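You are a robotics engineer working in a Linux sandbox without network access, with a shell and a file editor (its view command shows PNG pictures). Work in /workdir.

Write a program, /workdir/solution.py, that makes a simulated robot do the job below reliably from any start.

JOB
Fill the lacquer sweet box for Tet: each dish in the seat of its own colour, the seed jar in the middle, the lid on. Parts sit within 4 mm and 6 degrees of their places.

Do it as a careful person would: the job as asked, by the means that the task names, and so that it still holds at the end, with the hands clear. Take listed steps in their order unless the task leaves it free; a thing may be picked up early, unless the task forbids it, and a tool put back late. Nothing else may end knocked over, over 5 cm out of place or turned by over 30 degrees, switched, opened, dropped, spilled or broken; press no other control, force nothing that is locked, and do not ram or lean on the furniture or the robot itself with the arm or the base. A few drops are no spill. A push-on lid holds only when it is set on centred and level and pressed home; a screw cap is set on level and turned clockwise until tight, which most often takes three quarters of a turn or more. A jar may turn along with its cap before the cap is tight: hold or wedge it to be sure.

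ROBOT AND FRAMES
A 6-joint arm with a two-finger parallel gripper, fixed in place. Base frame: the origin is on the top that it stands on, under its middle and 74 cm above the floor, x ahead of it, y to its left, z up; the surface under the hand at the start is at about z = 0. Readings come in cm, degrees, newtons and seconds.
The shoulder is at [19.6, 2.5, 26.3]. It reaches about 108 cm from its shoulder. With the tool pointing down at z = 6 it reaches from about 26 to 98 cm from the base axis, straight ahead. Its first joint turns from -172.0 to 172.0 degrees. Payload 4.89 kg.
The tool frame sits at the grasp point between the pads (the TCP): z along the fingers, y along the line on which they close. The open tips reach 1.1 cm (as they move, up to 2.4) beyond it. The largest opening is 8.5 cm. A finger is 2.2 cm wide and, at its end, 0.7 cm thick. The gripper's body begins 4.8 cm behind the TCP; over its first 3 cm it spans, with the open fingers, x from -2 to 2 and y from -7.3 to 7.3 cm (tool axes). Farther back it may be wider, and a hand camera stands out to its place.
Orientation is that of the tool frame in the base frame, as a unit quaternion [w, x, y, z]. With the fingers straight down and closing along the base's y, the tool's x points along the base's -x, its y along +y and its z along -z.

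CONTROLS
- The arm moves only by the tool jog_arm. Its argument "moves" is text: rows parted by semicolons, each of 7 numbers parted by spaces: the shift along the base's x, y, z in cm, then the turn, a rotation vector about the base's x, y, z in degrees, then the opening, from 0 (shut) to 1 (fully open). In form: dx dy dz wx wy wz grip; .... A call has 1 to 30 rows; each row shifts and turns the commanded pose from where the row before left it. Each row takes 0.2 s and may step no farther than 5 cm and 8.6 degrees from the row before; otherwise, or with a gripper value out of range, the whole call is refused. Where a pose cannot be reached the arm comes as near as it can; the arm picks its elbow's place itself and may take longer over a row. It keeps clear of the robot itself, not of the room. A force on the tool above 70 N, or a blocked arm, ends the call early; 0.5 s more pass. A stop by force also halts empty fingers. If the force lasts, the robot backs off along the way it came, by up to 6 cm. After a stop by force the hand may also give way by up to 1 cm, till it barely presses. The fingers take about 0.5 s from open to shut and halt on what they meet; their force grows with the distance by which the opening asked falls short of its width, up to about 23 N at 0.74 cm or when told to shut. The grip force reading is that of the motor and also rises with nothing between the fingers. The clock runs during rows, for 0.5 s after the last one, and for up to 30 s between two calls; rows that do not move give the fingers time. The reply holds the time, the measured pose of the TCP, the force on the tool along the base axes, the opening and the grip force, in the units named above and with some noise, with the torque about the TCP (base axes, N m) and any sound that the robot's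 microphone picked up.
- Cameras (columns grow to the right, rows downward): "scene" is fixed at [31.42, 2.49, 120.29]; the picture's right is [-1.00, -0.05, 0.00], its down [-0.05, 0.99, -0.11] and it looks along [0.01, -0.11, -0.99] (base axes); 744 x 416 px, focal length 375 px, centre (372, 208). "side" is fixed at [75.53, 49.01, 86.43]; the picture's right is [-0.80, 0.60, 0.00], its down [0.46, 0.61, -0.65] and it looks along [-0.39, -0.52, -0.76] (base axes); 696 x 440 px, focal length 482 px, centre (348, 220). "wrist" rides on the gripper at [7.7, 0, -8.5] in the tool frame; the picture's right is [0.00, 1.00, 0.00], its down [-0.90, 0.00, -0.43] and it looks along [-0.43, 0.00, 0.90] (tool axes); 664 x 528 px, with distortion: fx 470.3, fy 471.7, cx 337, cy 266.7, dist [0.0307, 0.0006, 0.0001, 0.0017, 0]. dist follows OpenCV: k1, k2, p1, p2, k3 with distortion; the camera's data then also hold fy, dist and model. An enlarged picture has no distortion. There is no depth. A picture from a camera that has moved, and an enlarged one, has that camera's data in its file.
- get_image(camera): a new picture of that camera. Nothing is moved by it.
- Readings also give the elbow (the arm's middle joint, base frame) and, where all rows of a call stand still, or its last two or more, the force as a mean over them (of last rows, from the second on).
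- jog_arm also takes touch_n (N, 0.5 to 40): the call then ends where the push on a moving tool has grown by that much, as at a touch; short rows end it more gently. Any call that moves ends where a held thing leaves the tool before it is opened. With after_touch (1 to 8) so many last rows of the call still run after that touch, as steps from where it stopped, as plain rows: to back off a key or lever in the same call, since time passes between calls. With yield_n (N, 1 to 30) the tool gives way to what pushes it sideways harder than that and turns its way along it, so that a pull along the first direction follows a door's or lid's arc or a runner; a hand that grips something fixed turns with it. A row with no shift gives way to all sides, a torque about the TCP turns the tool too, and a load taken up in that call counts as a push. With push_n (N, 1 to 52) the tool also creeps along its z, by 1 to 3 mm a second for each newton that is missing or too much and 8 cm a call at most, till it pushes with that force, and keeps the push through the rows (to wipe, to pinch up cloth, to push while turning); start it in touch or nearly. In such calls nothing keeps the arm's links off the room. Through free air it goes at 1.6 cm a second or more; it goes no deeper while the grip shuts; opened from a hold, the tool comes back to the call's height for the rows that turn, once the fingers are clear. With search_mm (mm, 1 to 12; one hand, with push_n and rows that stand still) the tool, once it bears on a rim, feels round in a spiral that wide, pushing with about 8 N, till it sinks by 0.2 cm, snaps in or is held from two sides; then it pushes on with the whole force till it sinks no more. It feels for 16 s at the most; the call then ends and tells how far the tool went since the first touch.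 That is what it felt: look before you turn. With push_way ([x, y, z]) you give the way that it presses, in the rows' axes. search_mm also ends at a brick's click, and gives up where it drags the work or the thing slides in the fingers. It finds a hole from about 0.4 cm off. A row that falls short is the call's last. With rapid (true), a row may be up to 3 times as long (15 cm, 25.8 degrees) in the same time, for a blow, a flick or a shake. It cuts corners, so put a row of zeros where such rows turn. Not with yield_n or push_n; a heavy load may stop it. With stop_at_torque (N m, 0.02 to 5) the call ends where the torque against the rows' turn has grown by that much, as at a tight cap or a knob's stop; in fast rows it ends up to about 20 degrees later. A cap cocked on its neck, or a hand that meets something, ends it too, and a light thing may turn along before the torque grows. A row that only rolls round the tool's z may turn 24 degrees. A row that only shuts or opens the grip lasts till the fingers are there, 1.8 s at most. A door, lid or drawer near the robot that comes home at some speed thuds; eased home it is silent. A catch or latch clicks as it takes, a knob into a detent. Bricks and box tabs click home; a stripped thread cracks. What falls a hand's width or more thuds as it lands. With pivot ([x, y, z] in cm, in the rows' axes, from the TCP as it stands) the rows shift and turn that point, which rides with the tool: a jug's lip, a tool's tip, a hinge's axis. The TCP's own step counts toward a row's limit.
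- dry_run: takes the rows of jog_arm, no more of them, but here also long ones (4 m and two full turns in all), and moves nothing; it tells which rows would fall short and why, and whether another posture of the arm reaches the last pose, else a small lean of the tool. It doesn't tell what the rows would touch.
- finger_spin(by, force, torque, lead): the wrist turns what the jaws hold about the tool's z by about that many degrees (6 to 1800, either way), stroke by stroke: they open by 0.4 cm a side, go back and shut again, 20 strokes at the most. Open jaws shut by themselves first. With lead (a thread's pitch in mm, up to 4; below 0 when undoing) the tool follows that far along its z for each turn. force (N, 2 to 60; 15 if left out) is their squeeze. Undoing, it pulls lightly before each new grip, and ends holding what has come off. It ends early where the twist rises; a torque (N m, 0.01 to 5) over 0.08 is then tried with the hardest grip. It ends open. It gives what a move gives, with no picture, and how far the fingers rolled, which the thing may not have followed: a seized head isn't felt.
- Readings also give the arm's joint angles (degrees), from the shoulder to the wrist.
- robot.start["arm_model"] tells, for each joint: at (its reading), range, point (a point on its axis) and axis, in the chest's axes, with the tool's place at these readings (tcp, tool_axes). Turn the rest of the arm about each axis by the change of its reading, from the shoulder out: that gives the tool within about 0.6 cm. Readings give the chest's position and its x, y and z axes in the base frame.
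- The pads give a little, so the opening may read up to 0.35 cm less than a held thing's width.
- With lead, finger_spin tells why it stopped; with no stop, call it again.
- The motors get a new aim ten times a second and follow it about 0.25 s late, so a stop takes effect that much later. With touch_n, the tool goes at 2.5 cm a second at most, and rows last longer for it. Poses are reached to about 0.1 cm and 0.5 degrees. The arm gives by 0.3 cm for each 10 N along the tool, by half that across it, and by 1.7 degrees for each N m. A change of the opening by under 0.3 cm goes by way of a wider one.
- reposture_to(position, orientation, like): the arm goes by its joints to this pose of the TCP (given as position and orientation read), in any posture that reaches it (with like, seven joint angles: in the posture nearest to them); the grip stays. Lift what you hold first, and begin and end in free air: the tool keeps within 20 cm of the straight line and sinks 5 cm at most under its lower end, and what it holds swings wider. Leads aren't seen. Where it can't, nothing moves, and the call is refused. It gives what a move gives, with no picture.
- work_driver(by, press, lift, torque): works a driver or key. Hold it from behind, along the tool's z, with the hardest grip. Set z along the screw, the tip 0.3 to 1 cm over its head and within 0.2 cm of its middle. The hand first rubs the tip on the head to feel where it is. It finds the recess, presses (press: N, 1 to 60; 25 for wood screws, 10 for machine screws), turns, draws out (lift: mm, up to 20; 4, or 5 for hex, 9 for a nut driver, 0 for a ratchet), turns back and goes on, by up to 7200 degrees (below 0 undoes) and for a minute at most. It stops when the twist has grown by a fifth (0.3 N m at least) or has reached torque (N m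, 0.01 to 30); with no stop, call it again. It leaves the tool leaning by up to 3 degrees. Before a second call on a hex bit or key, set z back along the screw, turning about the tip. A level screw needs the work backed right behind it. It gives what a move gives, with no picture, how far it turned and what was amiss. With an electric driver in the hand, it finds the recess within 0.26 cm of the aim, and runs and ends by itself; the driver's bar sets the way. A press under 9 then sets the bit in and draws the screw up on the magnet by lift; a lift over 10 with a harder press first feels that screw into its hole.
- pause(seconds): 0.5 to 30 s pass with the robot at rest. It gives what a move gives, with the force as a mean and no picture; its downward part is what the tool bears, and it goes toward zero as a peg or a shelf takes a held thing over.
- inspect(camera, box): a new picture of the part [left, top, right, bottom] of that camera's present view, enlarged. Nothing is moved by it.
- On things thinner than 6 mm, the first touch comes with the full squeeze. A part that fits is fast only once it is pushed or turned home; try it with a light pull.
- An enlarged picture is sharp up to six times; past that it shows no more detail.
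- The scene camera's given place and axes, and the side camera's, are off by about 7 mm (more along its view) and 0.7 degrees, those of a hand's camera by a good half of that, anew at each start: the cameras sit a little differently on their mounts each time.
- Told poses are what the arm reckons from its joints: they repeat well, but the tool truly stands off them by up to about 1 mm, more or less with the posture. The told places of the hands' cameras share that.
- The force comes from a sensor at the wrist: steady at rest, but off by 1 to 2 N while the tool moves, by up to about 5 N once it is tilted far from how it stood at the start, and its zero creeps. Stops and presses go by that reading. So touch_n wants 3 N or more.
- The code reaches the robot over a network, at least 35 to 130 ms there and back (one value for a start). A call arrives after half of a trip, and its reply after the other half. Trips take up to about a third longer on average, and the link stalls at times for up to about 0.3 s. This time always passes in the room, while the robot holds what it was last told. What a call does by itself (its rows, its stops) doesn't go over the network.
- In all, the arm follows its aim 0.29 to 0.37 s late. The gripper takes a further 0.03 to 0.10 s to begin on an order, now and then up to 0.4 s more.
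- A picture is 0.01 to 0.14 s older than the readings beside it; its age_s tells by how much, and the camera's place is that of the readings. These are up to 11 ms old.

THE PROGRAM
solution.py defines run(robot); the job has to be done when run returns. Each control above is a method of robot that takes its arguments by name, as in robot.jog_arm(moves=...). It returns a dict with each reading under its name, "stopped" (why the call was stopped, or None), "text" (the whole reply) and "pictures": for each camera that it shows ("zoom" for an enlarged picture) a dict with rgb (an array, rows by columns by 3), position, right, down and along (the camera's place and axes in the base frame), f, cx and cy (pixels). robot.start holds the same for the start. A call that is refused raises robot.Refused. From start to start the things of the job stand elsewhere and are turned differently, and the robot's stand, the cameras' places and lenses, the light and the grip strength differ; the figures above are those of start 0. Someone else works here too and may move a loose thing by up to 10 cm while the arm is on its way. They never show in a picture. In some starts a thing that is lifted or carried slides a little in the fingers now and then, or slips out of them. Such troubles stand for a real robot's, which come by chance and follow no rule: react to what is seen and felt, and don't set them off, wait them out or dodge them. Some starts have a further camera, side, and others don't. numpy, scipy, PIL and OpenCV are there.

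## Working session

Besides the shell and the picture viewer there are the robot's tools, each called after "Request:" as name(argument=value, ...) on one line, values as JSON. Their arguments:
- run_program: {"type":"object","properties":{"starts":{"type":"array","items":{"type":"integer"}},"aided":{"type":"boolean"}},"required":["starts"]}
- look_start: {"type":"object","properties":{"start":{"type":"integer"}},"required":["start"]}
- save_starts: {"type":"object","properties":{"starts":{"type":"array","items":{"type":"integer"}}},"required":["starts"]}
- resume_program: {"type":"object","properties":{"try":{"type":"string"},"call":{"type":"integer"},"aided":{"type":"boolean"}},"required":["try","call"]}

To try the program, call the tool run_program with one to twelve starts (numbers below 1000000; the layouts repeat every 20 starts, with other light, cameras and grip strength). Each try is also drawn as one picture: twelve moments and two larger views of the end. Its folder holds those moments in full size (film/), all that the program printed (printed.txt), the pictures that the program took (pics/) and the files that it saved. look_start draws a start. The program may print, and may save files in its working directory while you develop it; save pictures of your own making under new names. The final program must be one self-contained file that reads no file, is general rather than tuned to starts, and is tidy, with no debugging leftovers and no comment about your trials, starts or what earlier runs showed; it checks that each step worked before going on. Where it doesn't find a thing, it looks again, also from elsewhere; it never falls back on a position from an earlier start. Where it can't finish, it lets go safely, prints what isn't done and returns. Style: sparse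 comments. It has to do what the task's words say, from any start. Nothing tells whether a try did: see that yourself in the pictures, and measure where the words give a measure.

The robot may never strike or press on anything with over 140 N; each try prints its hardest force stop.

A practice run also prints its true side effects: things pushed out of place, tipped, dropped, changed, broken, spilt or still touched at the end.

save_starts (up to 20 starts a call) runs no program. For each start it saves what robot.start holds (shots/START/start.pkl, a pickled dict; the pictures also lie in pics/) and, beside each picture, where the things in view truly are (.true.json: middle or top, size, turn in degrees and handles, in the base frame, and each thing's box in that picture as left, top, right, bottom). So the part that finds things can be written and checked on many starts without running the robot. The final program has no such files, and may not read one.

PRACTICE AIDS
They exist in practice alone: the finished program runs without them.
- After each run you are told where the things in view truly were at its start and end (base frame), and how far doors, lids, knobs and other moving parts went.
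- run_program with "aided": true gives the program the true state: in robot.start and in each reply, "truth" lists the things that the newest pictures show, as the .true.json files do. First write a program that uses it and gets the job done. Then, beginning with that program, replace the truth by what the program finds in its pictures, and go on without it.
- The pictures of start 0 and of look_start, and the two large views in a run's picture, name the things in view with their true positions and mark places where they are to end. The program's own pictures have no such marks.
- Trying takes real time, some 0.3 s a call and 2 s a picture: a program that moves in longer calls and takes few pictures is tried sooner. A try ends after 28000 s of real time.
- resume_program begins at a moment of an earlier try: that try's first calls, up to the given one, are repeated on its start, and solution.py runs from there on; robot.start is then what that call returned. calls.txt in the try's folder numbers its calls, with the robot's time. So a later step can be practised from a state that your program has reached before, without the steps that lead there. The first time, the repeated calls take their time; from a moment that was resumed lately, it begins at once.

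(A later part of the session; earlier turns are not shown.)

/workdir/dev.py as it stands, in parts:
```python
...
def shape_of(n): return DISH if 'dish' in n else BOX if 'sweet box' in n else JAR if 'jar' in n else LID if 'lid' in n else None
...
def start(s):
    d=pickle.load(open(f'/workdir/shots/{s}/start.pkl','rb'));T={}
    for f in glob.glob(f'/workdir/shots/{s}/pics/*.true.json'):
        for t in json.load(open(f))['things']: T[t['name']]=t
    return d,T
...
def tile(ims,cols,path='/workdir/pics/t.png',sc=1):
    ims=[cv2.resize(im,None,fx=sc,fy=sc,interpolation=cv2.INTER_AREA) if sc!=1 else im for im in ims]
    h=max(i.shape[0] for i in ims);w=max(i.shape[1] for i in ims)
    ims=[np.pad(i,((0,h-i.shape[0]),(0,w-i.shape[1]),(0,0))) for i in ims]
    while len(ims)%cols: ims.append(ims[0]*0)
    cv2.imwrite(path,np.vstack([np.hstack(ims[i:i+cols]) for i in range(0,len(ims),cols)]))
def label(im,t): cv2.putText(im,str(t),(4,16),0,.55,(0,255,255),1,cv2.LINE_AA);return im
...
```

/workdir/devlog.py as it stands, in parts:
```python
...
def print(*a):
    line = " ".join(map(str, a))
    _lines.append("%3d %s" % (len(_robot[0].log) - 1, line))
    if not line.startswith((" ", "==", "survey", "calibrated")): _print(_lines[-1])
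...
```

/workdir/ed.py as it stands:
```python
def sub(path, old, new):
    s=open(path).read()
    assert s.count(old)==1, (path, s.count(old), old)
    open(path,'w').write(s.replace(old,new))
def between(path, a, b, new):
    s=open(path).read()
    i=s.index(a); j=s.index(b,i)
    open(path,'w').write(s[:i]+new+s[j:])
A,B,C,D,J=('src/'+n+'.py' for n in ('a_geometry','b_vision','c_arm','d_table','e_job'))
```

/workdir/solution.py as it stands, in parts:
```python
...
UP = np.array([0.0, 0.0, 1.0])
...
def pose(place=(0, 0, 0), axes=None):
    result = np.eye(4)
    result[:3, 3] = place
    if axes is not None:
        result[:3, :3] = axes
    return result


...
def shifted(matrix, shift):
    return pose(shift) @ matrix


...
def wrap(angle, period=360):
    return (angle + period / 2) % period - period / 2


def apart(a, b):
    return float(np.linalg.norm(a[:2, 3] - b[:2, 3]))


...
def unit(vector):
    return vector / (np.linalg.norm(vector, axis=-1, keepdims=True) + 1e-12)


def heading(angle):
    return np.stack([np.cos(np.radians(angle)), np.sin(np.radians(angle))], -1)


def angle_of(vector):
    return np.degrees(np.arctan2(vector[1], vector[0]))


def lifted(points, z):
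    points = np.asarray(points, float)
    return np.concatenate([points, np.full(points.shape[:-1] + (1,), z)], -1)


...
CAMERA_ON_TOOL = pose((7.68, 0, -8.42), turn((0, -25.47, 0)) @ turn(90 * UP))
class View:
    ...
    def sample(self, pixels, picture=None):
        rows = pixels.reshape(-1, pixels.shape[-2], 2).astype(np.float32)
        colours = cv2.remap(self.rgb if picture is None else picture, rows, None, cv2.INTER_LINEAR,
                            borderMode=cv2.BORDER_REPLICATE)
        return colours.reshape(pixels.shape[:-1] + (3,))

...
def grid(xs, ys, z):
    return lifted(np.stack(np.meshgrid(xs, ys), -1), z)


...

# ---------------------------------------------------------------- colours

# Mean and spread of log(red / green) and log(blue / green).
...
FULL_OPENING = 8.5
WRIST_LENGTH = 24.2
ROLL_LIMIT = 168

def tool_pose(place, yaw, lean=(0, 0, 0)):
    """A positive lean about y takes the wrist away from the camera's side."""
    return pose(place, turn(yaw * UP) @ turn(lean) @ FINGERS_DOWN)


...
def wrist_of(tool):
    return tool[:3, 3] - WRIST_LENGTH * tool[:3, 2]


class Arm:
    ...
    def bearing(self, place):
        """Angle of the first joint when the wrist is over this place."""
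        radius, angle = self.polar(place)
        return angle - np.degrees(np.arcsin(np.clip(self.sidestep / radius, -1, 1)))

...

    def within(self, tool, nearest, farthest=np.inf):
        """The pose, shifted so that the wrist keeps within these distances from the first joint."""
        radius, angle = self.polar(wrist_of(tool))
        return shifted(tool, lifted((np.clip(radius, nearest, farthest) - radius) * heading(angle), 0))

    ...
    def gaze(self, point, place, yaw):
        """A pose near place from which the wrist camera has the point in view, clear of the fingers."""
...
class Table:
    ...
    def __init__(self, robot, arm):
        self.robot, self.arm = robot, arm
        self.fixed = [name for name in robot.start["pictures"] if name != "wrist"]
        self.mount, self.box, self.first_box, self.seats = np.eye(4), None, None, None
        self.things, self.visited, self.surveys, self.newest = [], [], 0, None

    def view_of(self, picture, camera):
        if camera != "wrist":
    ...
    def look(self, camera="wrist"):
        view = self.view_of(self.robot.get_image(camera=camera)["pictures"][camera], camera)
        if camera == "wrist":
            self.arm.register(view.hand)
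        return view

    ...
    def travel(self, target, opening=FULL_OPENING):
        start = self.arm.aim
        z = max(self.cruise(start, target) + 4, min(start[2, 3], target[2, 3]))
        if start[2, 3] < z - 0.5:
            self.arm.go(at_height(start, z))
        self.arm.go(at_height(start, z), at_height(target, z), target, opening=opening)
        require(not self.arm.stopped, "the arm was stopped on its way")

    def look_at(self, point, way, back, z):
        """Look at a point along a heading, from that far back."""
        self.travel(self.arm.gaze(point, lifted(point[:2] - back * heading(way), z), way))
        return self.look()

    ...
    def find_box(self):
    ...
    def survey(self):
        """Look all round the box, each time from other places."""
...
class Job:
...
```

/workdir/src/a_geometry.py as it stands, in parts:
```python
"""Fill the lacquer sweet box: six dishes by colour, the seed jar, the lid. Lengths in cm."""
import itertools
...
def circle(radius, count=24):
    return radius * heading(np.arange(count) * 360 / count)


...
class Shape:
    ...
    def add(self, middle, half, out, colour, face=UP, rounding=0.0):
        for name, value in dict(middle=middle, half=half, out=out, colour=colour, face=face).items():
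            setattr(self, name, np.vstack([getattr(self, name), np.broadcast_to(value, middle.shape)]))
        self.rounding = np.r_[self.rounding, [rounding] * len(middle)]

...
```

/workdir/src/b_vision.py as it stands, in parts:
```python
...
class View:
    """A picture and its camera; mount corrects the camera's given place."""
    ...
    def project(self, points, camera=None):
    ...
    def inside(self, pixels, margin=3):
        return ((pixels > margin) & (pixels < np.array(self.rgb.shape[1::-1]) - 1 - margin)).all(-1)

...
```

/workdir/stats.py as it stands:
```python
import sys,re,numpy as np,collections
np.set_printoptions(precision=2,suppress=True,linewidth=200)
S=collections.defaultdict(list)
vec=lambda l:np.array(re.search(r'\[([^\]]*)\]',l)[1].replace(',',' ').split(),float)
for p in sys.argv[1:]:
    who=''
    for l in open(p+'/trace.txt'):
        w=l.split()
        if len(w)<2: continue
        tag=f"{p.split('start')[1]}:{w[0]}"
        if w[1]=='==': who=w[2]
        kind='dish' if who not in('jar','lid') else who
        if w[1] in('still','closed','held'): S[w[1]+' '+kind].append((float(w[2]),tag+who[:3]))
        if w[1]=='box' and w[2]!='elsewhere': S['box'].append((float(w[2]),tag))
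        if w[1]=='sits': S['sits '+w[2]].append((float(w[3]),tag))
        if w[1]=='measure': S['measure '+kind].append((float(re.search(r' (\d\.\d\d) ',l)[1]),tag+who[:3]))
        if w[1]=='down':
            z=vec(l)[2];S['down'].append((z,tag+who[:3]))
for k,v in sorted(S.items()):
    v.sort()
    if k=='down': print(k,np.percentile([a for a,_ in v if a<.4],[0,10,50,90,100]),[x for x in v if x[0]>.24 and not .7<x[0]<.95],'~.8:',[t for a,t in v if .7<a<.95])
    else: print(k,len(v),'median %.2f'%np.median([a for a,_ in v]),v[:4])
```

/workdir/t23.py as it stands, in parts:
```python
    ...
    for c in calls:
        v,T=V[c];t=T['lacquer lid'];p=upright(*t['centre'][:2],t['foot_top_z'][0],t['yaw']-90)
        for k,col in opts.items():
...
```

```bash
cd /workdir && grep "^ *\(12[5-9]\|1[3-9][0-9]\|2[0-9][0-9]\) " runs/015_start18/trace.txt | grep -v "measure\|levels\|near\|still\| box " | cut -c1-200; python3 stats.py runs/015*; ls runs/015_start18 runs/015_start18/film
```

```text
126       held 0.72 0.87 [ 0.02  0.02 -0.01 -0.    0.   -0.  ] 5.32
128       down [-0.04  0.02  0.04  0.32  0.07 -0.36] [0.6 0.2 0.4]
133 == green dish [-13.  -16.    0.  -12.  -14.9 -12.8] ('gree', array([ 0.17,  0.02,  0.27, -2.55]))
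134    move True (-90, 0) cost 20 6.6
140 the fingers did not get down to the green dish
141    [141] t=270.4 [32.99, -61.66, 10.51] [-0.1, 0.5, -0.6] 6.64 hardest press of base, trunk or arm so far: 77 N | stops so far: 2
142    [142] t=276.6 [38.13, -8.53, 19.0] [0.7, 0.3, 0.1] 8.53 hardest press of base, trunk or arm so far: 77 N | stops so far: 2
144    [144] t=281.2 [33.58, -52.14, 19.05] [0.5, -0.3, -0.1] 8.53 hardest press of base, trunk or arm so far: 77 N | stops so far: 2
145 == green dish [-17.9 -21.8   0.  -16.5 -20.4 -17.5] ('gree', array([ 0.16,  0.1 ,  0.37, -0.92]))
146    move True (90, 0) cost 33 6.6
147    [147] t=287.4 [33.34, -55.08, 10.62] [0.2, 1.0, 0.1] 6.64 hardest press of base, trunk or arm so far: 77 N | stops so far: 2
148    [148] t=290.6 [32.62, -61.04, 10.61] [0.3, 1.0, 0.3] 6.64 hardest press of base, trunk or arm so far: 77 N | stops so far: 2
152 the fingers did not get down to the green dish
153    [153] t=296.7 [32.91, -62.13, 10.39] [-0.2, 0.5, -0.2] 6.64 the forearm leant on something, up to 34 N | hardest press of base, trunk or arm so far: 79 N | stops so far: 4
154    [154] t=302.4 [38.0, -8.5, 18.92] [0.1, -0.4, 0.0] 8.53 hardest press of base, trunk or arm so far: 79 N | stops so far: 4
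156    [156] t=307.0 [33.64, -52.25, 19.05] [0.0, -0.1, 0.4] 8.53 hardest press of base, trunk or arm so far: 79 N | stops so far: 4
157 == green dish [-22.8 -27.7   0.  -20.9 -25.9 -22.3] ('gree', array([ 0.19,  0.03,  0.27, -2.63]))
158    move True (-90, 0) cost 35 6.6
159    [159] t=312.8 [33.34, -54.97, 10.68] [0.1, -0.3, 0.1] 6.64 hardest press of base, trunk or arm so far: 79 N | stops so far: 4
160    [160] t=315.9 [32.65, -60.94, 10.71] [0.0, -0.5, 0.4] 6.64 hardest press of base, trunk or arm so far: 79 N | stops so far: 4
164 the fingers did not get down to the green dish
165    [165] t=321.9 [33.13, -61.62, 10.47] [0.0, 0.2, -0.5] 6.64 hardest press of base, trunk or arm so far: 79 N | stops so far: 6
166    [166] t=328.1 [38.1, -8.56, 18.98] [-0.5, 0.8, -0.2] 8.53 hardest press of base, trunk or arm so far: 79 N | stops so far: 6
168    [168] t=332.7 [33.54, -52.16, 19.11] [0.1, 0.0, 0.4] 8.53 hardest press of base, trunk or arm so far: 79 N | stops so far: 6
169 == green dish [-27.7 -33.6   0.  -25.4 -31.5 -27.1] ('gree', array([ 0.18, -0.21,  0.08, -2.61]))
170    move True (-90, -10) cost 40 6.6
171    [171] t=338.5 [33.67, -55.26, 10.54] [-0.6, 0.8, -0.1] 6.64 hardest press of base, trunk or arm so far: 79 N | stops so far: 6
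172    [172] t=341.7 [33.0, -61.23, 10.6] [0.2, 1.2, 0.4] 6.64 hardest press of base, trunk or arm so far: 79 N | stops so far: 6
174    [174] t=344.1 [32.73, -61.01, 6.63] [0.2, 0.4, 0.5] 6.64 hardest press of base, trunk or arm so far: 79 N | stops so far: 6
176    [176] t=347.1 [33.12, -61.29, 4.76] [-0.4, 0.6, 0.0] 6.64 the forearm leant on something, up to 50 N | hardest press of base, trunk or arm so far: 79 N | stops so far: 6
176 the fingers did not get down to the green dish
177    [177] t=349.4 [32.75, -61.01, 9.8] [-0.2, 0.0, -0.6] 6.64 the forearm leant on something, up to 46 N | hardest press of base, trunk or arm so far: 79 N | stops so far: 6
178    [178] t=350.6 [32.75, -61.01, 10.43] [-0.2, 0.4, 0.0] 6.64 hardest press of base, trunk or arm so far: 79 N | stops so far: 6
179    [179] t=356.7 [38.14, -8.55, 18.92] [-0.1, -0.2, 0.0] 8.53 hardest press of base, trunk or arm so far: 79 N | stops so far: 6
181    [181] t=361.3 [33.62, -52.18, 19.14] [-0.2, -0.3, 0.3] 8.53 hardest press of base, trunk or arm so far: 79 N | stops so far: 6
182 == green dish [-32.6 -39.4   0.  -29.9 -37.  -31.9] ('gree', array([ 0.18, -0.03,  0.24, -2.6 ]))
183    move True (90, 0) cost 42 6.6
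184    [184] t=367.5 [33.35, -55.1, 10.61] [0.0, 0.2, 0.4] 6.64 hardest press of base, trunk or arm so far: 79 N | stops so far: 6
185    [185] t=370.6 [32.66, -61.06, 10.62] [0.6, 0.1, 0.4] 6.64 hardest press of base, trunk or arm so far: 79 N | stops so far: 6
189 the fingers did not get down to the green dish
190    [190] t=376.8 [33.09, -61.6, 10.55] [-0.1, -0.1, 0.3] 6.64 hardest press of base, trunk or arm so far: 79 N | stops so far: 8
191    [191] t=382.6 [38.16, -8.52, 19.06] [-0.1, 0.3, 0.1] 8.53 hardest press of base, trunk or arm so far: 79 N | stops so far: 8
193    [193] t=387.2 [33.58, -52.2, 19.1] [0.4, -0.7, 0.6] 8.53 hardest press of base, trunk or arm so far: 79 N | stops so far: 8
194 == green dish [-37.5 -45.3   0.  -34.4 -42.5 -36.7] ('gree', array([ 0.18, -0.05,  0.21, -2.74]))
195    move True (90, 10) cost 44 6.6
196    [196] t=393.4 [33.65, -55.03, 10.63] [-0.4, -0.1, -0.1] 6.64 hardest press of base, trunk or arm so far: 79 N | stops so far: 8
197    [197] t=396.5 [32.97, -61.02, 10.58] [0.1, 0.3, 0.4] 6.64 hardest press of base, trunk or arm so far: 79 N | stops so far: 8
199    [199] t=399.0 [32.81, -61.11, 6.64] [-0.7, 0.3, 0.7] 6.64 hardest press of base, trunk or arm so far: 79 N | stops so far: 8
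201    [201] t=402.1 [33.16, -61.24, 4.73] [-0.5, 0.6, 0.5] 6.64 the forearm leant on something, up to 54 N | hardest press of base, trunk or arm so far: 79 N | stops so far: 8
201 the fingers did not get down to the green dish
202    [202] t=404.4 [32.74, -61.15, 9.88] [-0.5, 0.5, 0.1] 6.64 the forearm leant on something, up to 54 N | hardest press of base, trunk or arm so far: 79 N | stops so far: 8
203    [203] t=405.6 [32.71, -61.12, 10.44] [0.0, 0.4, -0.2] 6.64 hardest press of base, trunk or arm so far: 79 N | stops so far: 8
204    [204] t=411.3 [38.1, -8.53, 18.96] [-0.1, 0.1, -0.1] 8.53 hardest press of base, trunk or arm so far: 79 N | stops so far: 8
206    [206] t=414.7 [47.61, -29.27, 19.11] [0.8, -0.7, 0.3] 8.53 hardest press of base, trunk or arm so far: 79 N | stops so far: 8
207 == yellow dish [-11.7   0.   -8.9 -14.9 -14.9 -13.6] ('yell', array([ 0.13, -0.29, -0.05,  0.89]))
208    move True (-90, -10) cost 13 6.6
209    [209] t=420.8 [48.75, -31.99, 10.59] [0.9, -0.3, 0.9] 6.64 hardest press of base, trunk or arm so far: 79 N | stops so far: 8
210    [210] t=424.0 [51.2, -37.43, 10.59] [0.7, 0.0, 0.0] 6.64 hardest press of base, trunk or arm so far: 79 N | stops so far: 8
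212    [212] t=426.4 [51.24, -37.35, 6.69] [0.4, 0.2, 0.7] 6.64 hardest press of base, trunk or arm so far: 79 N | stops so far: 8
214    [214] t=429.3 [51.13, -37.35, 4.11] [0.1, 0.1, 0.7] 6.64 hardest press of base, trunk or arm so far: 79 N | stops so far: 8
215    [215] t=430.8 [51.13, -37.35, 4.13] [0.4, -0.1, 0.6] 5.28 hardest press of base, trunk or arm so far: 79 N | stops so far: 8
216       closed 0.54 [-0.03 -0.   -0.    0.    0.    0.13] -0.0019166305178750073
217    [217] t=433.4 [51.09, -37.28, 10.61] [0.0, -0.4, -0.7] 5.28 hardest press of base, trunk or arm so far: 79 N | stops so far: 8
218    [218] t=437.4 [48.8, -23.18, 10.62] [0.8, -1.2, -1.1] 5.28 hardest press of base, trunk or arm so far: 79 N | stops so far: 8
219    [219] t=441.1 [43.94, -12.88, 10.59] [0.0, -0.2, -0.9] 5.28 hardest press of base, trunk or arm so far: 79 N | stops so far: 8
220       held 0.62 0.39 [ 0.09  0.1  -0.51 -0.57  0.03  0.05] 5.28
221    [221] t=442.8 [43.74, -13.04, 11.07] [-0.2, 0.3, -0.7] 5.28 hardest press of base, trunk or arm so far: 79 N | stops so far: 8
222    [222] t=445.8 [43.72, -13.03, 8.3] [0.0, -0.6, -0.7] 5.28 hardest press of base, trunk or arm so far: 79 N | stops so far: 8
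223       held 0.59 0.79 [-0.01  0.04  0.03  0.29 -0.02  0.12] 5.28
224    [224] t=447.5 [43.69, -13.03, 8.35] [0.1, -0.2, -0.5] 5.28 hardest press of base, trunk or arm so far: 79 N | stops so far: 8
225    [225] t=451.0 [43.8, -13.0, 6.33] [-0.6, 0.0, 0.8] 5.28 hardest press of base, trunk or arm so far: 79 N | stops so far: 8
225       down [ 0.02  0.06  0.11  0.26 -0.05  0.09] [-0.6  0.   0.8]
226    [226] t=452.6 [43.8, -13.0, 6.33] [-0.2, -0.1, 0.5] 6.12 hardest press of base, trunk or arm so far: 79 N | stops so far: 8
227    [227] t=454.9 [43.77, -12.98, 11.28] [-0.1, 0.4, 0.1] 6.12 hardest press of base, trunk or arm so far: 79 N | stops so far: 8
229    [229] t=460.5 [38.51, -9.59, 24.02] [0.6, -0.2, 0.3] 8.53 hardest press of base, trunk or arm so far: 79 N | stops so far: 8
229 Not in place: green dish, jar, lid
box 162 median 0.44 [(0.16, '18:98'), (0.17, '13:206'), (0.2, '17:209'), (0.23, '12:253')]
closed dish 44 median 0.79 [(0.54, '18:216yel'), (0.54, '19:193red'), (0.55, '13:75gre'), (0.57, '19:149yel')]
closed jar 6 median 0.59 [(0.38, '19:218jar'), (0.49, '12:233jar'), (0.57, '13:189jar'), (0.61, '16:213jar')]
closed lid 6 median 0.49 [(0.39, '13:214lid'), (0.4, '19:246lid'), (0.49, '16:243lid'), (0.49, '17:220lid')]
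down [-0.08 -0.04  0.01  0.09  0.19] [(np.float64(0.4), '13:197jar')] ~.8: ['12:127pin', '12:58blu', '16:62blu']
held dish 83 median 0.85 [(0.45, '19:152yel'), (0.5, '18:101blu'), (0.51, '13:59blu'), (0.51, '17:84gre')]
held jar 12 median 0.61 [(0.45, '13:195jar'), (0.46, '13:192jar'), (0.53, '19:221jar'), (0.54, '19:224jar')]
held lid 12 median 0.92 [(0.64, '13:217lid'), (0.66, '13:220lid'), (0.79, '15:221lid'), (0.8, '15:218lid')]
measure dish 50 median 0.91 [(0.61, '18:173gre'), (0.65, '18:161gre'), (0.71, '18:137gre'), (0.73, '13:47blu')]
measure jar 6 median 0.60 [(0.53, '13:184jar'), (0.59, '16:208jar'), (0.59, '17:185jar'), (0.62, '15:184jar')]
measure lid 6 median 0.88 [(0.81, '17:215lid'), (0.82, '16:238lid'), (0.88, '13:209lid'), (0.88, '19:241lid')]
sits jar 12 median 0.52 [(0.37, '19:237'), (0.45, '13:200'), (0.45, '13:206'), (0.49, '15:207')]
sits lid 6 median 0.92 [(0.75, '13:227'), (0.84, '15:228'), (0.91, '19:260'), (0.93, '17:234')]
still dish 50 median 0.86 [(0.56, '18:200gre'), (0.6, '18:139gre'), (0.61, '18:163gre'), (0.63, '18:175gre')]
still jar 6 median 0.60 [(0.49, '13:186jar'), (0.57, '16:210jar'), (0.59, '17:187jar'), (0.61, '19:215jar')]
still lid 6 median 0.88 [(0.78, '17:217lid'), (0.79, '16:240lid'), (0.88, '12:259lid'), (0.88, '13:211lid')]
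runs/015_start18:
calls.txt
film
film.png
log.pkl
pics
printed.txt
solution.py
trace.txt

runs/015_start18/film:
00_0s.png
01_26s.png
02_49s.png
03_69s.png
04_100s.png
05_128s.png
06_165s.png
07_208s.png
08_264s.png
09_313s.png
10_393s.png
11_461s.png
```

View /workdir/runs/015_start18/film.png

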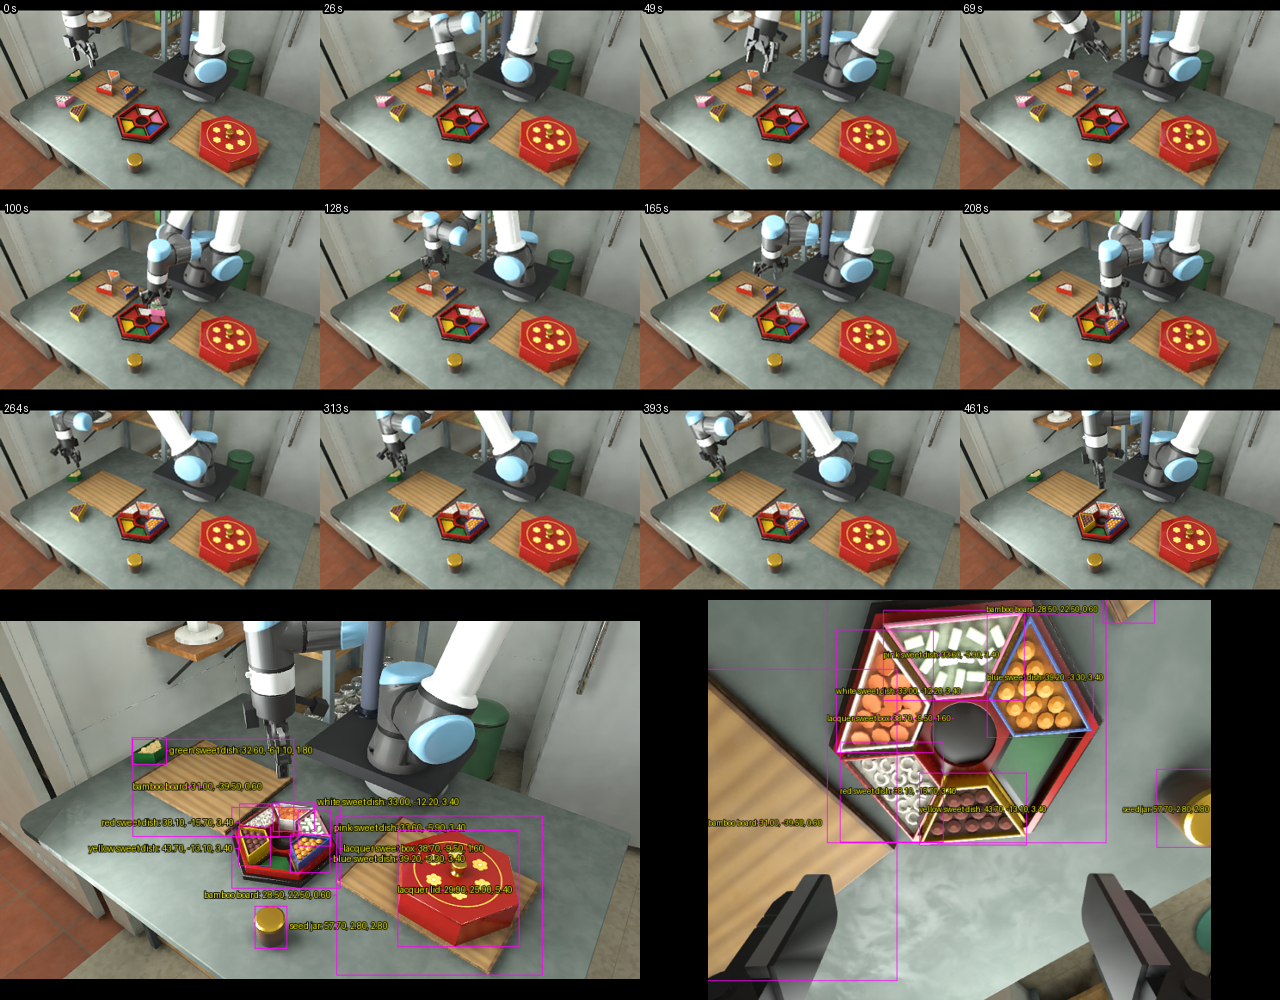

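```bash
cd /workdir && python3 - <<'P'
from dev import *
log=pickle.load(open('runs/015_start18/log.pkl','rb'))
m=log[0][2]['arm_model'];print({k:np.array(v).round(1).tolist() if k!='text' else v for k,v in m.items()})
for i in (136,138,140,141,151,152,176,201):
    r=log[i][2];print(i,log[i][0],{k:v for k,v in log[i][1].items() if k!='moves'},r['position'],r['joint angles'],r['elbow'],r['stopped'],'|',r['text'].split('\n')[-4:])
S=set()
for p in glob.glob('shots/*/pics/*.true.json'):
    for t in json.load(open(p))['things']:
        if shape_of(t['name']) is None and 'board' not in t['name']: S.add((int(p.split('/')[1]),t['name'],str(t['centre']),str(t['size'])))
print(sorted(S)[:30])
ims=[cv2.imread(f'runs/015_start18/film/{f}') for f in('08_264s.png','11_461s.png')];print(ims[0].shape)
st=log[0][2]['pictures']
tile([ims[0],cv2.resize(st['scene']['rgb'][:,:,::-1],None,fx=1,fy=1)],2)
P
```

```text
Traceback (most recent call last):
  File "<stdin>", line 3, in <module>
numpy._core._exceptions._UFuncOutputCastingError: Cannot cast ufunc 'multiply' output from dtype('float64') to dtype('bool') with casting rule 'same_kind'
```

View /workdir/pics/t.png

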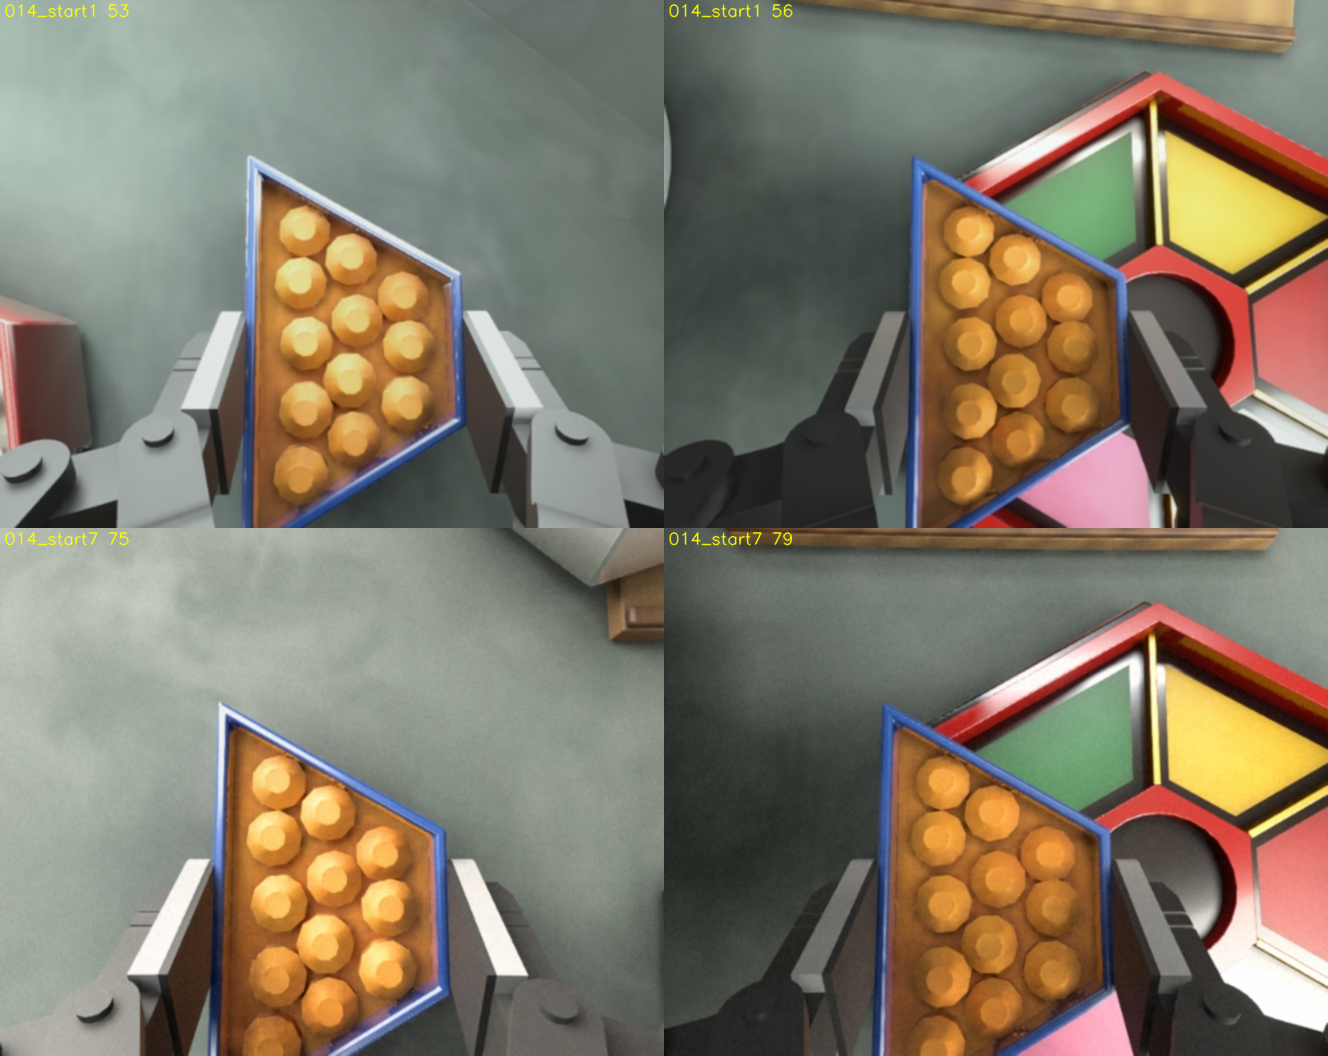

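```bash
cd /workdir && python3 - <<'P'
from dev import *
log=pickle.load(open('runs/015_start18/log.pkl','rb'))
m=log[0][2]['arm_model'];print(m)
for i in (136,138,140,151,152,176,201):
    r=log[i][2];print(i,log[i][0],{k:v for k,v in log[i][1].items() if k!='moves'},r['position'],r['joint angles'],r['elbow'],r['stopped'])
print(log[140][2]['text'])
S=set()
for p in glob.glob('shots/*/pics/*.true.json'):
    for t in json.load(open(p))['things']:
        if shape_of(t['name']) is None and 'board' not in t['name']: S.add((int(p.split('/')[1]),t['name'][:12],str(t['centre'])))
print(sorted(S)[:30])
ims=[cv2.imread(f'runs/015_start18/film/{f}') for f in('08_264s.png','11_461s.png')];print(ims[0].shape)
st=log[0][2]['pictures']
tile([ims[0],cv2.resize(st['scene']['rgb'][:,:,::-1],None,fx=1,fy=1)],2)
P
```

```text
{'at': [-52.97, 3.63, 0.0, 110.8, 114.43, 90.0, -52.94], 'range': [[-170.0, 170.0], [-95.0, 112.0], [0.0, 0.0], [2.0, 164.0], [-66.0, 273.0], [-170.0, 170.0], [-175.0, 175.0]], 'point': [[6.0, 0.0, 0.0], [17.02, 8.31, 0.0], [17.02, 8.31, 0.0], [8.18, -1.73, 42.42], [29.67, -30.22, 26.2], [39.81, -22.57, 26.2], [45.84, -30.55, 16.2]], 'axis': [[0.0, 0.0, 1.0], [0.7983, 0.6023, 0.0], [0.0, 0.0, 0.0], [0.7983, 0.6023, 0.0], [-0.7983, -0.6023, 0.0], [-0.6023, 0.7983, 0.0], [0.0001, 0.0, -1.0]], 'slides': [False, False, False, False, False, False, False], 'tcp': [45.84, -30.55, 2.0], 'tool_axes': [[-1.0, 0.0004, -0.0001], [0.0004, 1.0, 0.0], [0.0001, 0.0, -1.0]]}
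136 jog_arm {'touch_n': 6} [32.68, -61.05, 10.59] [-77.9, 36.8, 0.0, 93.9, 130.9, 90.1, 100.7] [12.01, -24.8, 60.3] None
138 jog_arm {} [32.7, -61.4, 8.43] [-78.1, 38.9, 0.0, 94.5, 134.4, 89.8, 98.1] [12.21, -26.01, 59.38] stopped in row 7: the arm was blocked (forearm on something outside); the commanded pose is now the measured one
140 jog_arm {'touch_n': 5} [33.01, -61.64, 9.69] [-77.9, 37.9, 0.0, 94.2, 133.8, 89.7, 98.2] [12.11, -25.4, 59.78] stopped in row 5: the arm was blocked (forearm on something outside); the commanded pose is now the measured oneTraceback (most recent call last):
  File "<stdin>", line 5, in <module>
KeyError: 'position'
```

```bash
cd /workdir && python3 - <<'P'
from dev import *
log=pickle.load(open('runs/015_start18/log.pkl','rb'))
for i in (150,152,174,176,199,201):
    r=log[i][2];print(i,r['position'],r['joint angles'],r['elbow'],r['stopped'])
print(log[176][2]['text'])
S=set()
for p in glob.glob('shots/*/pics/*.true.json'):
    for t in json.load(open(p))['things']:
        if shape_of(t['name']) is None and 'board' not in t['name']: S.add((int(p.split('/')[1]),t['name'][:12],str(t['centre'])))
print(sorted(S)[:30])
ims=[cv2.imread(f'runs/015_start18/film/{f}') for f in('08_264s.png','11_461s.png')];print(ims[0].shape)
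st=log[0][2]['pictures']
tile([ims[0],np.ascontiguousarray(st['scene']['rgb'][:,:,::-1])],2)
P
```

```text
150 [32.7, -61.75, 8.4] [-78.1, 39.3, 0.0, 93.7, 133.8, 89.9, -81.8] [12.2, -26.2, 59.22] stopped in row 7: the arm was blocked (forearm on something outside); the commanded pose is now the measured one
152 [32.99, -62.24, 8.61] [-78.1, 39.4, 0.0, 93.6, 135.0, 89.7, -81.9] [12.29, -26.21, 59.11] stopped in row 6: the arm was blocked (forearm on something outside); the commanded pose is now the measured one
174 [32.73, -61.01, 6.63] [-74.4, 42.0, 0.0, 91.7, 131.7, 99.7, 101.9] [14.3, -27.2, 57.9] None
176 [33.12, -61.29, 4.76] [-74.2, 44.1, 0.0, 91.4, 133.9, 99.5, 101.7] [14.69, -28.3, 56.81] None
199 [32.81, -61.11, 6.64] [-74.3, 42.1, 0.0, 91.5, 131.6, 99.7, -78.1] [14.39, -27.2, 57.81] None
201 [33.16, -61.24, 4.73] [-74.2, 44.1, 0.0, 91.5, 133.9, 99.5, -78.4] [14.69, -28.29, 56.79] None
time: 347.1
position: [33.12, -61.29, 4.76]
orientation: [0.007, 0.996, 0.037, -0.084]
force: [-0.4, 0.6, 0.0]
torque: [-0.11, -0.05, 0.04]
opening: 6.64
gripper_force: 0.1
joint angles: [-74.2, 44.1, 0.0, 91.4, 133.9, 99.5, 101.7]
elbow: [14.69, -28.3, 56.81]
joints allow a turn about the tool's z of: [70.0, -270.0]
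the forearm leant on something, up to 50 N
chest position: [-0.01, 0.02, 26.31]
chest axes: [[1.0, 0.0, 0.0], [0.0, 1.0, -0.0006], [0.0, 0.0006, 1.0]]
hardest press of base, trunk or arm so far: 79 N
stops so far: 6
[(0, 'racket charg', '[7.0, -64.0, 30.1]'), (8, 'mosquito rac', '[7.0, -64.0, 50.9]'), (8, 'racket charg', '[7.0, -64.0, 30.1]'), (19, 'mosquito rac', '[7.0, -64.0, 50.9]'), (19, 'racket charg', '[7.0, -64.0, 30.1]')]
(400, 640, 3)
```

View /workdir/pics/t.png

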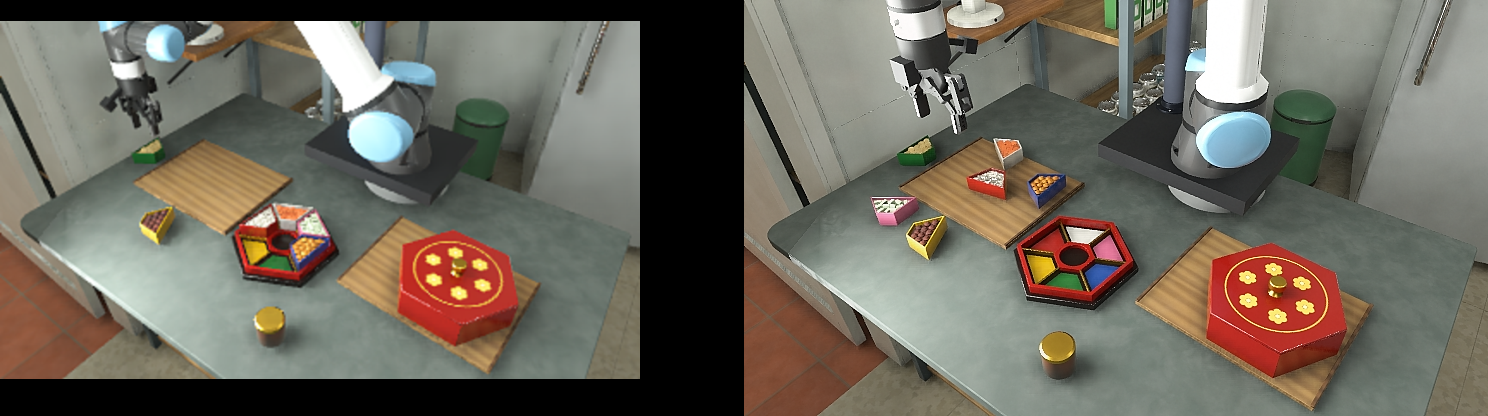

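```bash
cd /workdir && python3 - <<'P'
from dev import *
for s in range(20):
    d,T=start(s)
    B={}
    for f in glob.glob(f'shots/{s}/pics/*.true.json'):
        for t in json.load(open(f))['things']:
            if 'board' in t['name']: B[t['centre'][1]]=t['centre'][:2]
    box=T.get('lacquer sweet box',{}).get('centre',[0,0])[:2];lid=T.get('lacquer lid',{}).get('centre',[0,0])[:2]
    ds=sorted([t['centre'][:2] for n,t in T.items() if 'dish' in n],key=lambda p:p[1])[:2]
    print(s,'box',box,'lid',lid,'boards',sorted(B.values(),key=lambda p:p[1]),'far',ds,'scene',np.round(d['pictures']['scene']['position']),list(d['pictures']), np.round(d['position']))
ims=[]
for s in (0,8,19,18):
    d,T=start(s)
    for c,p in d['pictures'].items():
        if c=='wrist': continue
        v=View(p);px=v.project(np.array([12,-60,28.]))
        if not v.inside(px): continue
        im=cv2.resize(np.ascontiguousarray(p['rgb'][:,:,::-1]),None,fx=3,fy=3,interpolation=cv2.INTER_CUBIC)
        for x in (0,10,20):
            for y in (-50,-60,-70):
                q=v.project(np.array([x,y,28.5]))*3+1;cv2.circle(im,tuple(q.astype(int).tolist()),3,(0,0,255),-1);cv2.putText(im,f'{x},{y}',tuple(q.astype(int).tolist()),0,.4,(255,255,0))
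        a=(px*3).astype(int);x0,y0=max(a[0]-220,0),max(a[1]-180,0);ims.append(label(np.ascontiguousarray(im[y0:y0+360,x0:x0+440]),f'{s} {c}'))
tile(ims,3)
P
```

```text
0 box [33.0, -8.0] lid [31.6, 26.6] boards [[27.5, -40.8]] far [[56.5, -59.2], [17.5, -50.0]] scene [ 31.   2. 120.] ['scene', 'wrist', 'side'] [ 29. -52.  25.]
1 box [33.0, -8.0] lid [31.3, 27.0] boards [[29.7, 23.6]] far [[21.2, -53.4], [51.5, -49.1]] scene [ -8. -13. 146.] ['scene', 'wrist', 'side'] [50. 14. 28.]
2 box [35.4, -7.9] lid [27.2, 27.0] boards [[24.2, -41.0]] far [[24.1, -53.0], [34.0, -50.9]] scene [ 58. -40. 141.] ['scene', 'wrist', 'side'] [ 49. -16.  28.]
3 box [32.4, -47.2] lid [33.1, -17.8] boards [[28.0, -82.9]] far [[24.2, -91.0], [50.5, -86.8]] scene [ 58. -79. 106.] ['scene', 'wrist', 'side'] [ 31. -54.  28.]
4 box [33.0, -8.0] lid [39.3, 27.6] boards [[27.3, 25.0]] far [[23.2, -51.3], [49.3, -42.5]] scene [ 13. -11. 117.] ['scene', 'wrist', 'side'] [43.  8. 33.]
5 box [44.8, 1.9] lid [32.2, 37.0] boards [[28.4, -32.5]] far [[29.0, -45.1], [44.0, -35.4]] scene [ 31.  32. 109.] ['scene', 'wrist', 'side'] [ 49. -16.  29.]
6 box [32.2, -19.8] lid [34.1, 19.7] boards [] far [[34.0, -63.8], [19.2, -61.1]] scene [ 37.  20. 147.] ['scene', 'wrist', 'side'] [56. -7. 29.]
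7 box [32.4, -8.8] lid [29.3, 27.0] boards [] far [[47.8, -52.3], [27.8, -52.3]] scene [ 75. -28. 140.] ['scene', 'wrist', 'side'] [55. -0. 31.]
8 box [41.4, -7.5] lid [29.4, 27.1] boards [[27.6, -40.0]] far [[50.4, -50.8], [26.5, -50.5]] scene [ 57. -12. 112.] ['scene', 'wrist', 'side'] [ 33. -44.  35.]
9 box [28.3, 17.3] lid [3.7, 41.9] boards [[5.3, 38.5]] far [[52.5, -17.8], [39.4, -9.4]] scene [ 79.   5. 146.] ['scene', 'wrist', 'side'] [38. 44. 27.]
10 box [33.0, -3.0] lid [34.1, 32.0] boards [[27.1, -35.7]] far [[46.4, -46.3], [16.8, -41.7]] scene [ 59. -37. 142.] ['scene', 'wrist', 'side'] [ 41. -19.  28.]
11 box [36.2, -7.5] lid [31.6, 26.3] boards [[28.8, -42.1]] far [[25.5, -53.4], [50.1, -46.9]] scene [ 36.  20. 110.] ['scene', 'wrist', 'side'] [ 42. -32.  26.]
12 box [33.0, -8.0] lid [29.7, 26.4] boards [[31.0, -39.5]] far [[57.4, -49.3], [26.3, -42.1]] scene [ 51. -15. 149.] ['scene', 'wrist', 'side'] [ 41. -21.  28.]
13 box [39.8, -7.5] lid [32.7, 27.4] boards [[31.5, 23.9]] far [[40.0, -50.0], [25.3, -48.0]] scene [ 49.  -6. 111.] ['scene', 'wrist', 'side'] [60. 20. 30.]
14 box [32.6, -47.1] lid [35.1, -12.3] boards [] far [[40.0, -94.3], [29.6, -91.8]] scene [ 51. -24. 123.] ['scene', 'wrist', 'side'] [76.  7. 16.]
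15 box [32.2, -14.2] lid [33.7, 23.3] boards [[29.1, -46.1]] far [[32.3, -52.6], [19.2, -50.4]] scene [ 79.  -9. 142.] ['scene', 'wrist', 'side'] [ 40. -23.  26.]
16 box [33.0, -8.0] lid [32.2, 26.0] boards [[31.0, 22.5]] far [[53.2, -54.7], [28.7, -48.5]] scene [ 27. -18. 115.] ['scene', 'wrist', 'side'] [49. 10. 33.]
17 box [33.1, -7.3] lid [32.2, 27.0] boards [] far [[22.0, -53.2], [40.1, -52.4]] scene [  4.  11. 145.] ['scene', 'wrist', 'side'] [57. -2. 30.]
18 box [38.7, -9.5] lid [29.9, 25.9] boards [[31.0, -39.5]] far [[32.6, -61.1], [50.3, -49.1]] scene [95. 41. 77.] ['scene', 'wrist', 'side'] [ 46. -31.  28.]
19 box [34.3, -8.7] lid [32.2, 27.0] boards [[27.7, -40.7]] far [[34.9, -51.6], [55.3, -51.3]] scene [ 72.  -7. 144.] ['scene', 'wrist', 'side'] [ 17. -44.  35.]
```

View /workdir/pics/t.png

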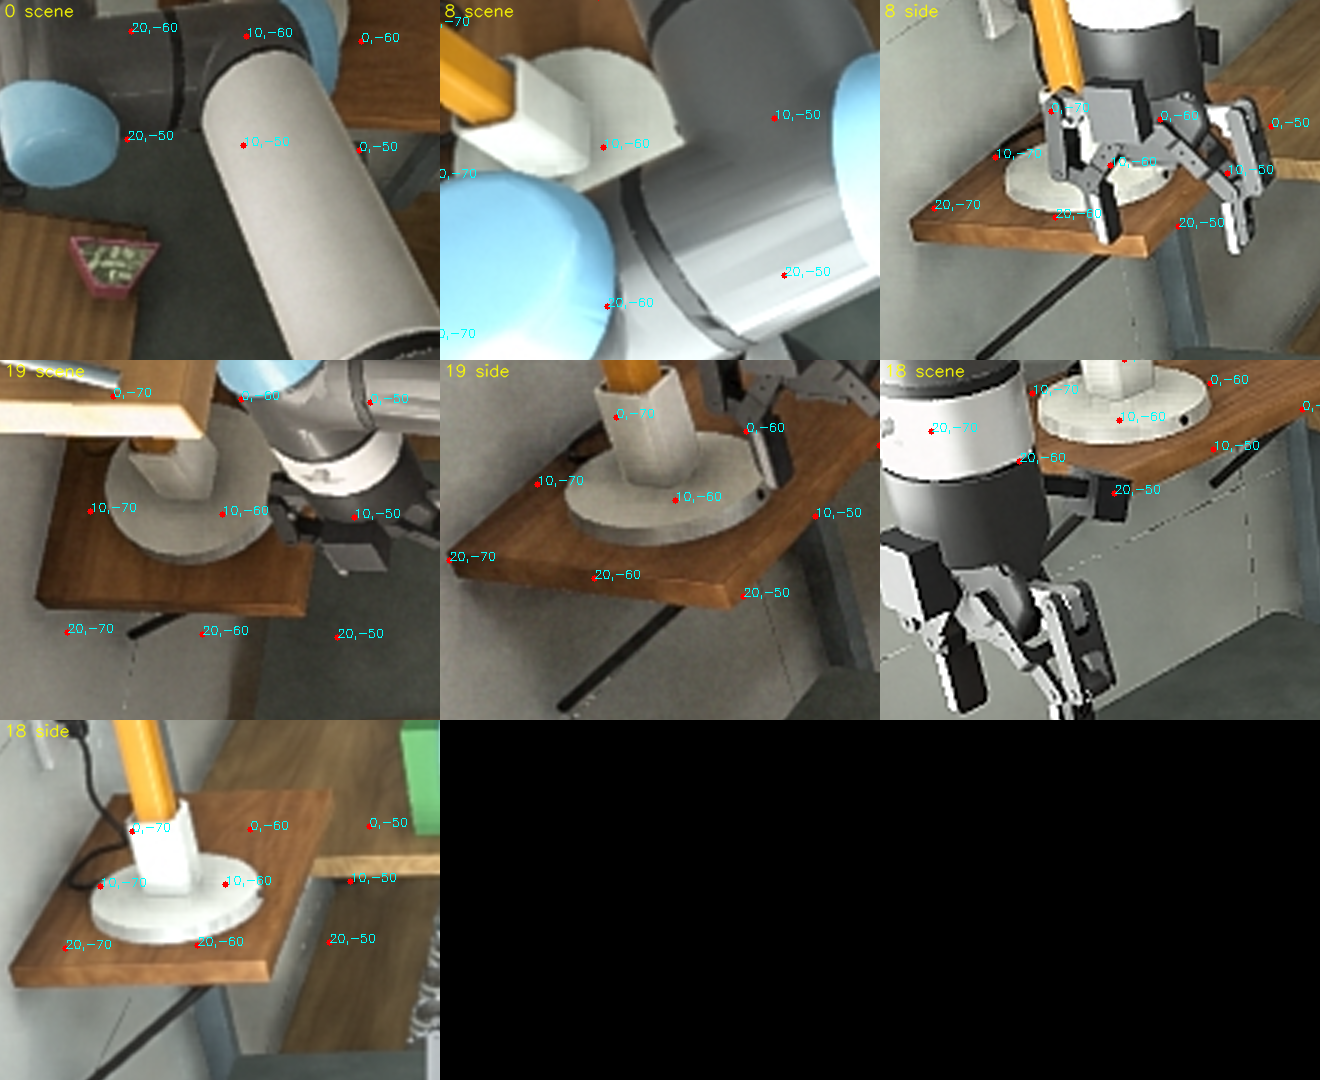

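```bash
cd /workdir && cp -r src src_015 && python3 - <<'P'
from ed import *
sub(B,'''# ---------------------------------------------------------------- colours
''','''def surface_points(views):
    """Points on what the first view shows, found by sweeping their depth until the other views agree."""
    rays = grid(np.linspace(-0.68, 0.68, 180), np.linspace(-0.54, 0.54, 144), 1) @ views[0].camera[:3, :3].T
    eye, depths = views[0].eye, 1 / np.linspace(1 / 16, 1 / 400, 100)
    roots = [np.sqrt(view.rgb + 8) for view in views]
    bands = [cv2.GaussianBlur(root, (0, 0), 1.5) - cv2.GaussianBlur(root, (0, 0), 5) for root in roots]
    known = views[0].sample(views[0].project(eye + rays), bands[0])

    def energy(values):
        return cv2.blur((values ** 2).sum(-1), (5, 5))

    def mismatch(points):
        others = [view.sample(view.project(points), band) for view, band in zip(views[1:], bands[1:])]
        return np.sort([energy(other - known) for other in others], 0)[:-1].mean(0)
    costs = np.array([mismatch(eye + rays * depth) for depth in depths]) + 0.002
    best, lowest = costs.argmin(0), costs.min(0)
    rival = np.where(np.abs(np.arange(len(depths))[:, None, None] - best) > 4, costs, np.inf).min(0)
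    sure = (lowest < 0.3 * energy(known)) & (rival > 2 * lowest) & (best > 0)
    return (eye + rays * depths[best][..., None])[sure]


# ---------------------------------------------------------------- colours
''')
sub(C,"WRIST_LENGTH = 24.2\n","WRIST_LENGTH, WRIST_STEP = 24.2, 10.0\n")
sub(C,'''    def within(self, tool''','''    def housings(self, tool):
        """Middles of the bulky joints between forearm and hand, the forearm's end first."""
        wrist = wrist_of(tool)
        out, left = lifted(heading(self.bearing(wrist) + np.array([0, 90])), 0)
        middle = wrist + WRIST_STEP * unit(np.cross(left, tool[:3, 2]))
        forearm = middle - self.sidestep * left
        return np.array([forearm, forearm - 8 * out + 5 * UP, (forearm + middle) / 2, middle, wrist])

    def within(self, tool''')
sub(D,'''    def look_at(self, point, way, back, z):''','''    def scan(self, thing):
        """Find furniture that overhangs the table round a thing far from the box."""
        arm, middle = self.arm, self.box[:3, 3]
        places = arm.housings(tool_pose(thing.pose[:3, 3], 0))
        way = angle_of(places.mean(0) - middle)
        if apart(thing.pose, self.box) < 28 or any(abs(wrap(way - done)) < 22 for done in self.scanned):
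            return
        self.scanned.append(way)
        tool = arm.gaze(lifted(middle[:2] + 45 * heading(way), 24), lifted(middle[:2] + 6 * heading(way), 42), way)
        right, down = (tool @ CAMERA_ON_TOOL)[:3, :2].T
        views = []
        for shift in (0 * right, 5 * right, 5 * down, -5 * right, -5 * down):
            self.travel(shifted(tool, shift))
            views.append(self.look())
        print("      scan", way)  #dbg

    def look_at(self, point, way, back, z):''')
sub(D,"        self.things, self.visited, self.surveys, self.newest = [], [], 0, None\n","        self.things, self.visited, self.surveys, self.newest = [], [], 0, None\n        self.scanned = []\n")
P
cat > devscan.py <<'P'

def _work(self):
    self.table.find_box()
    self.table.survey()
    for t in self.table.things: self.table.scan(t)
Job.work = _work
P
cat src/[a-e]_*.py devlog.py devscan.py > solution.py; python3 -c "import solution" && echo ok
```

```text
ok
```

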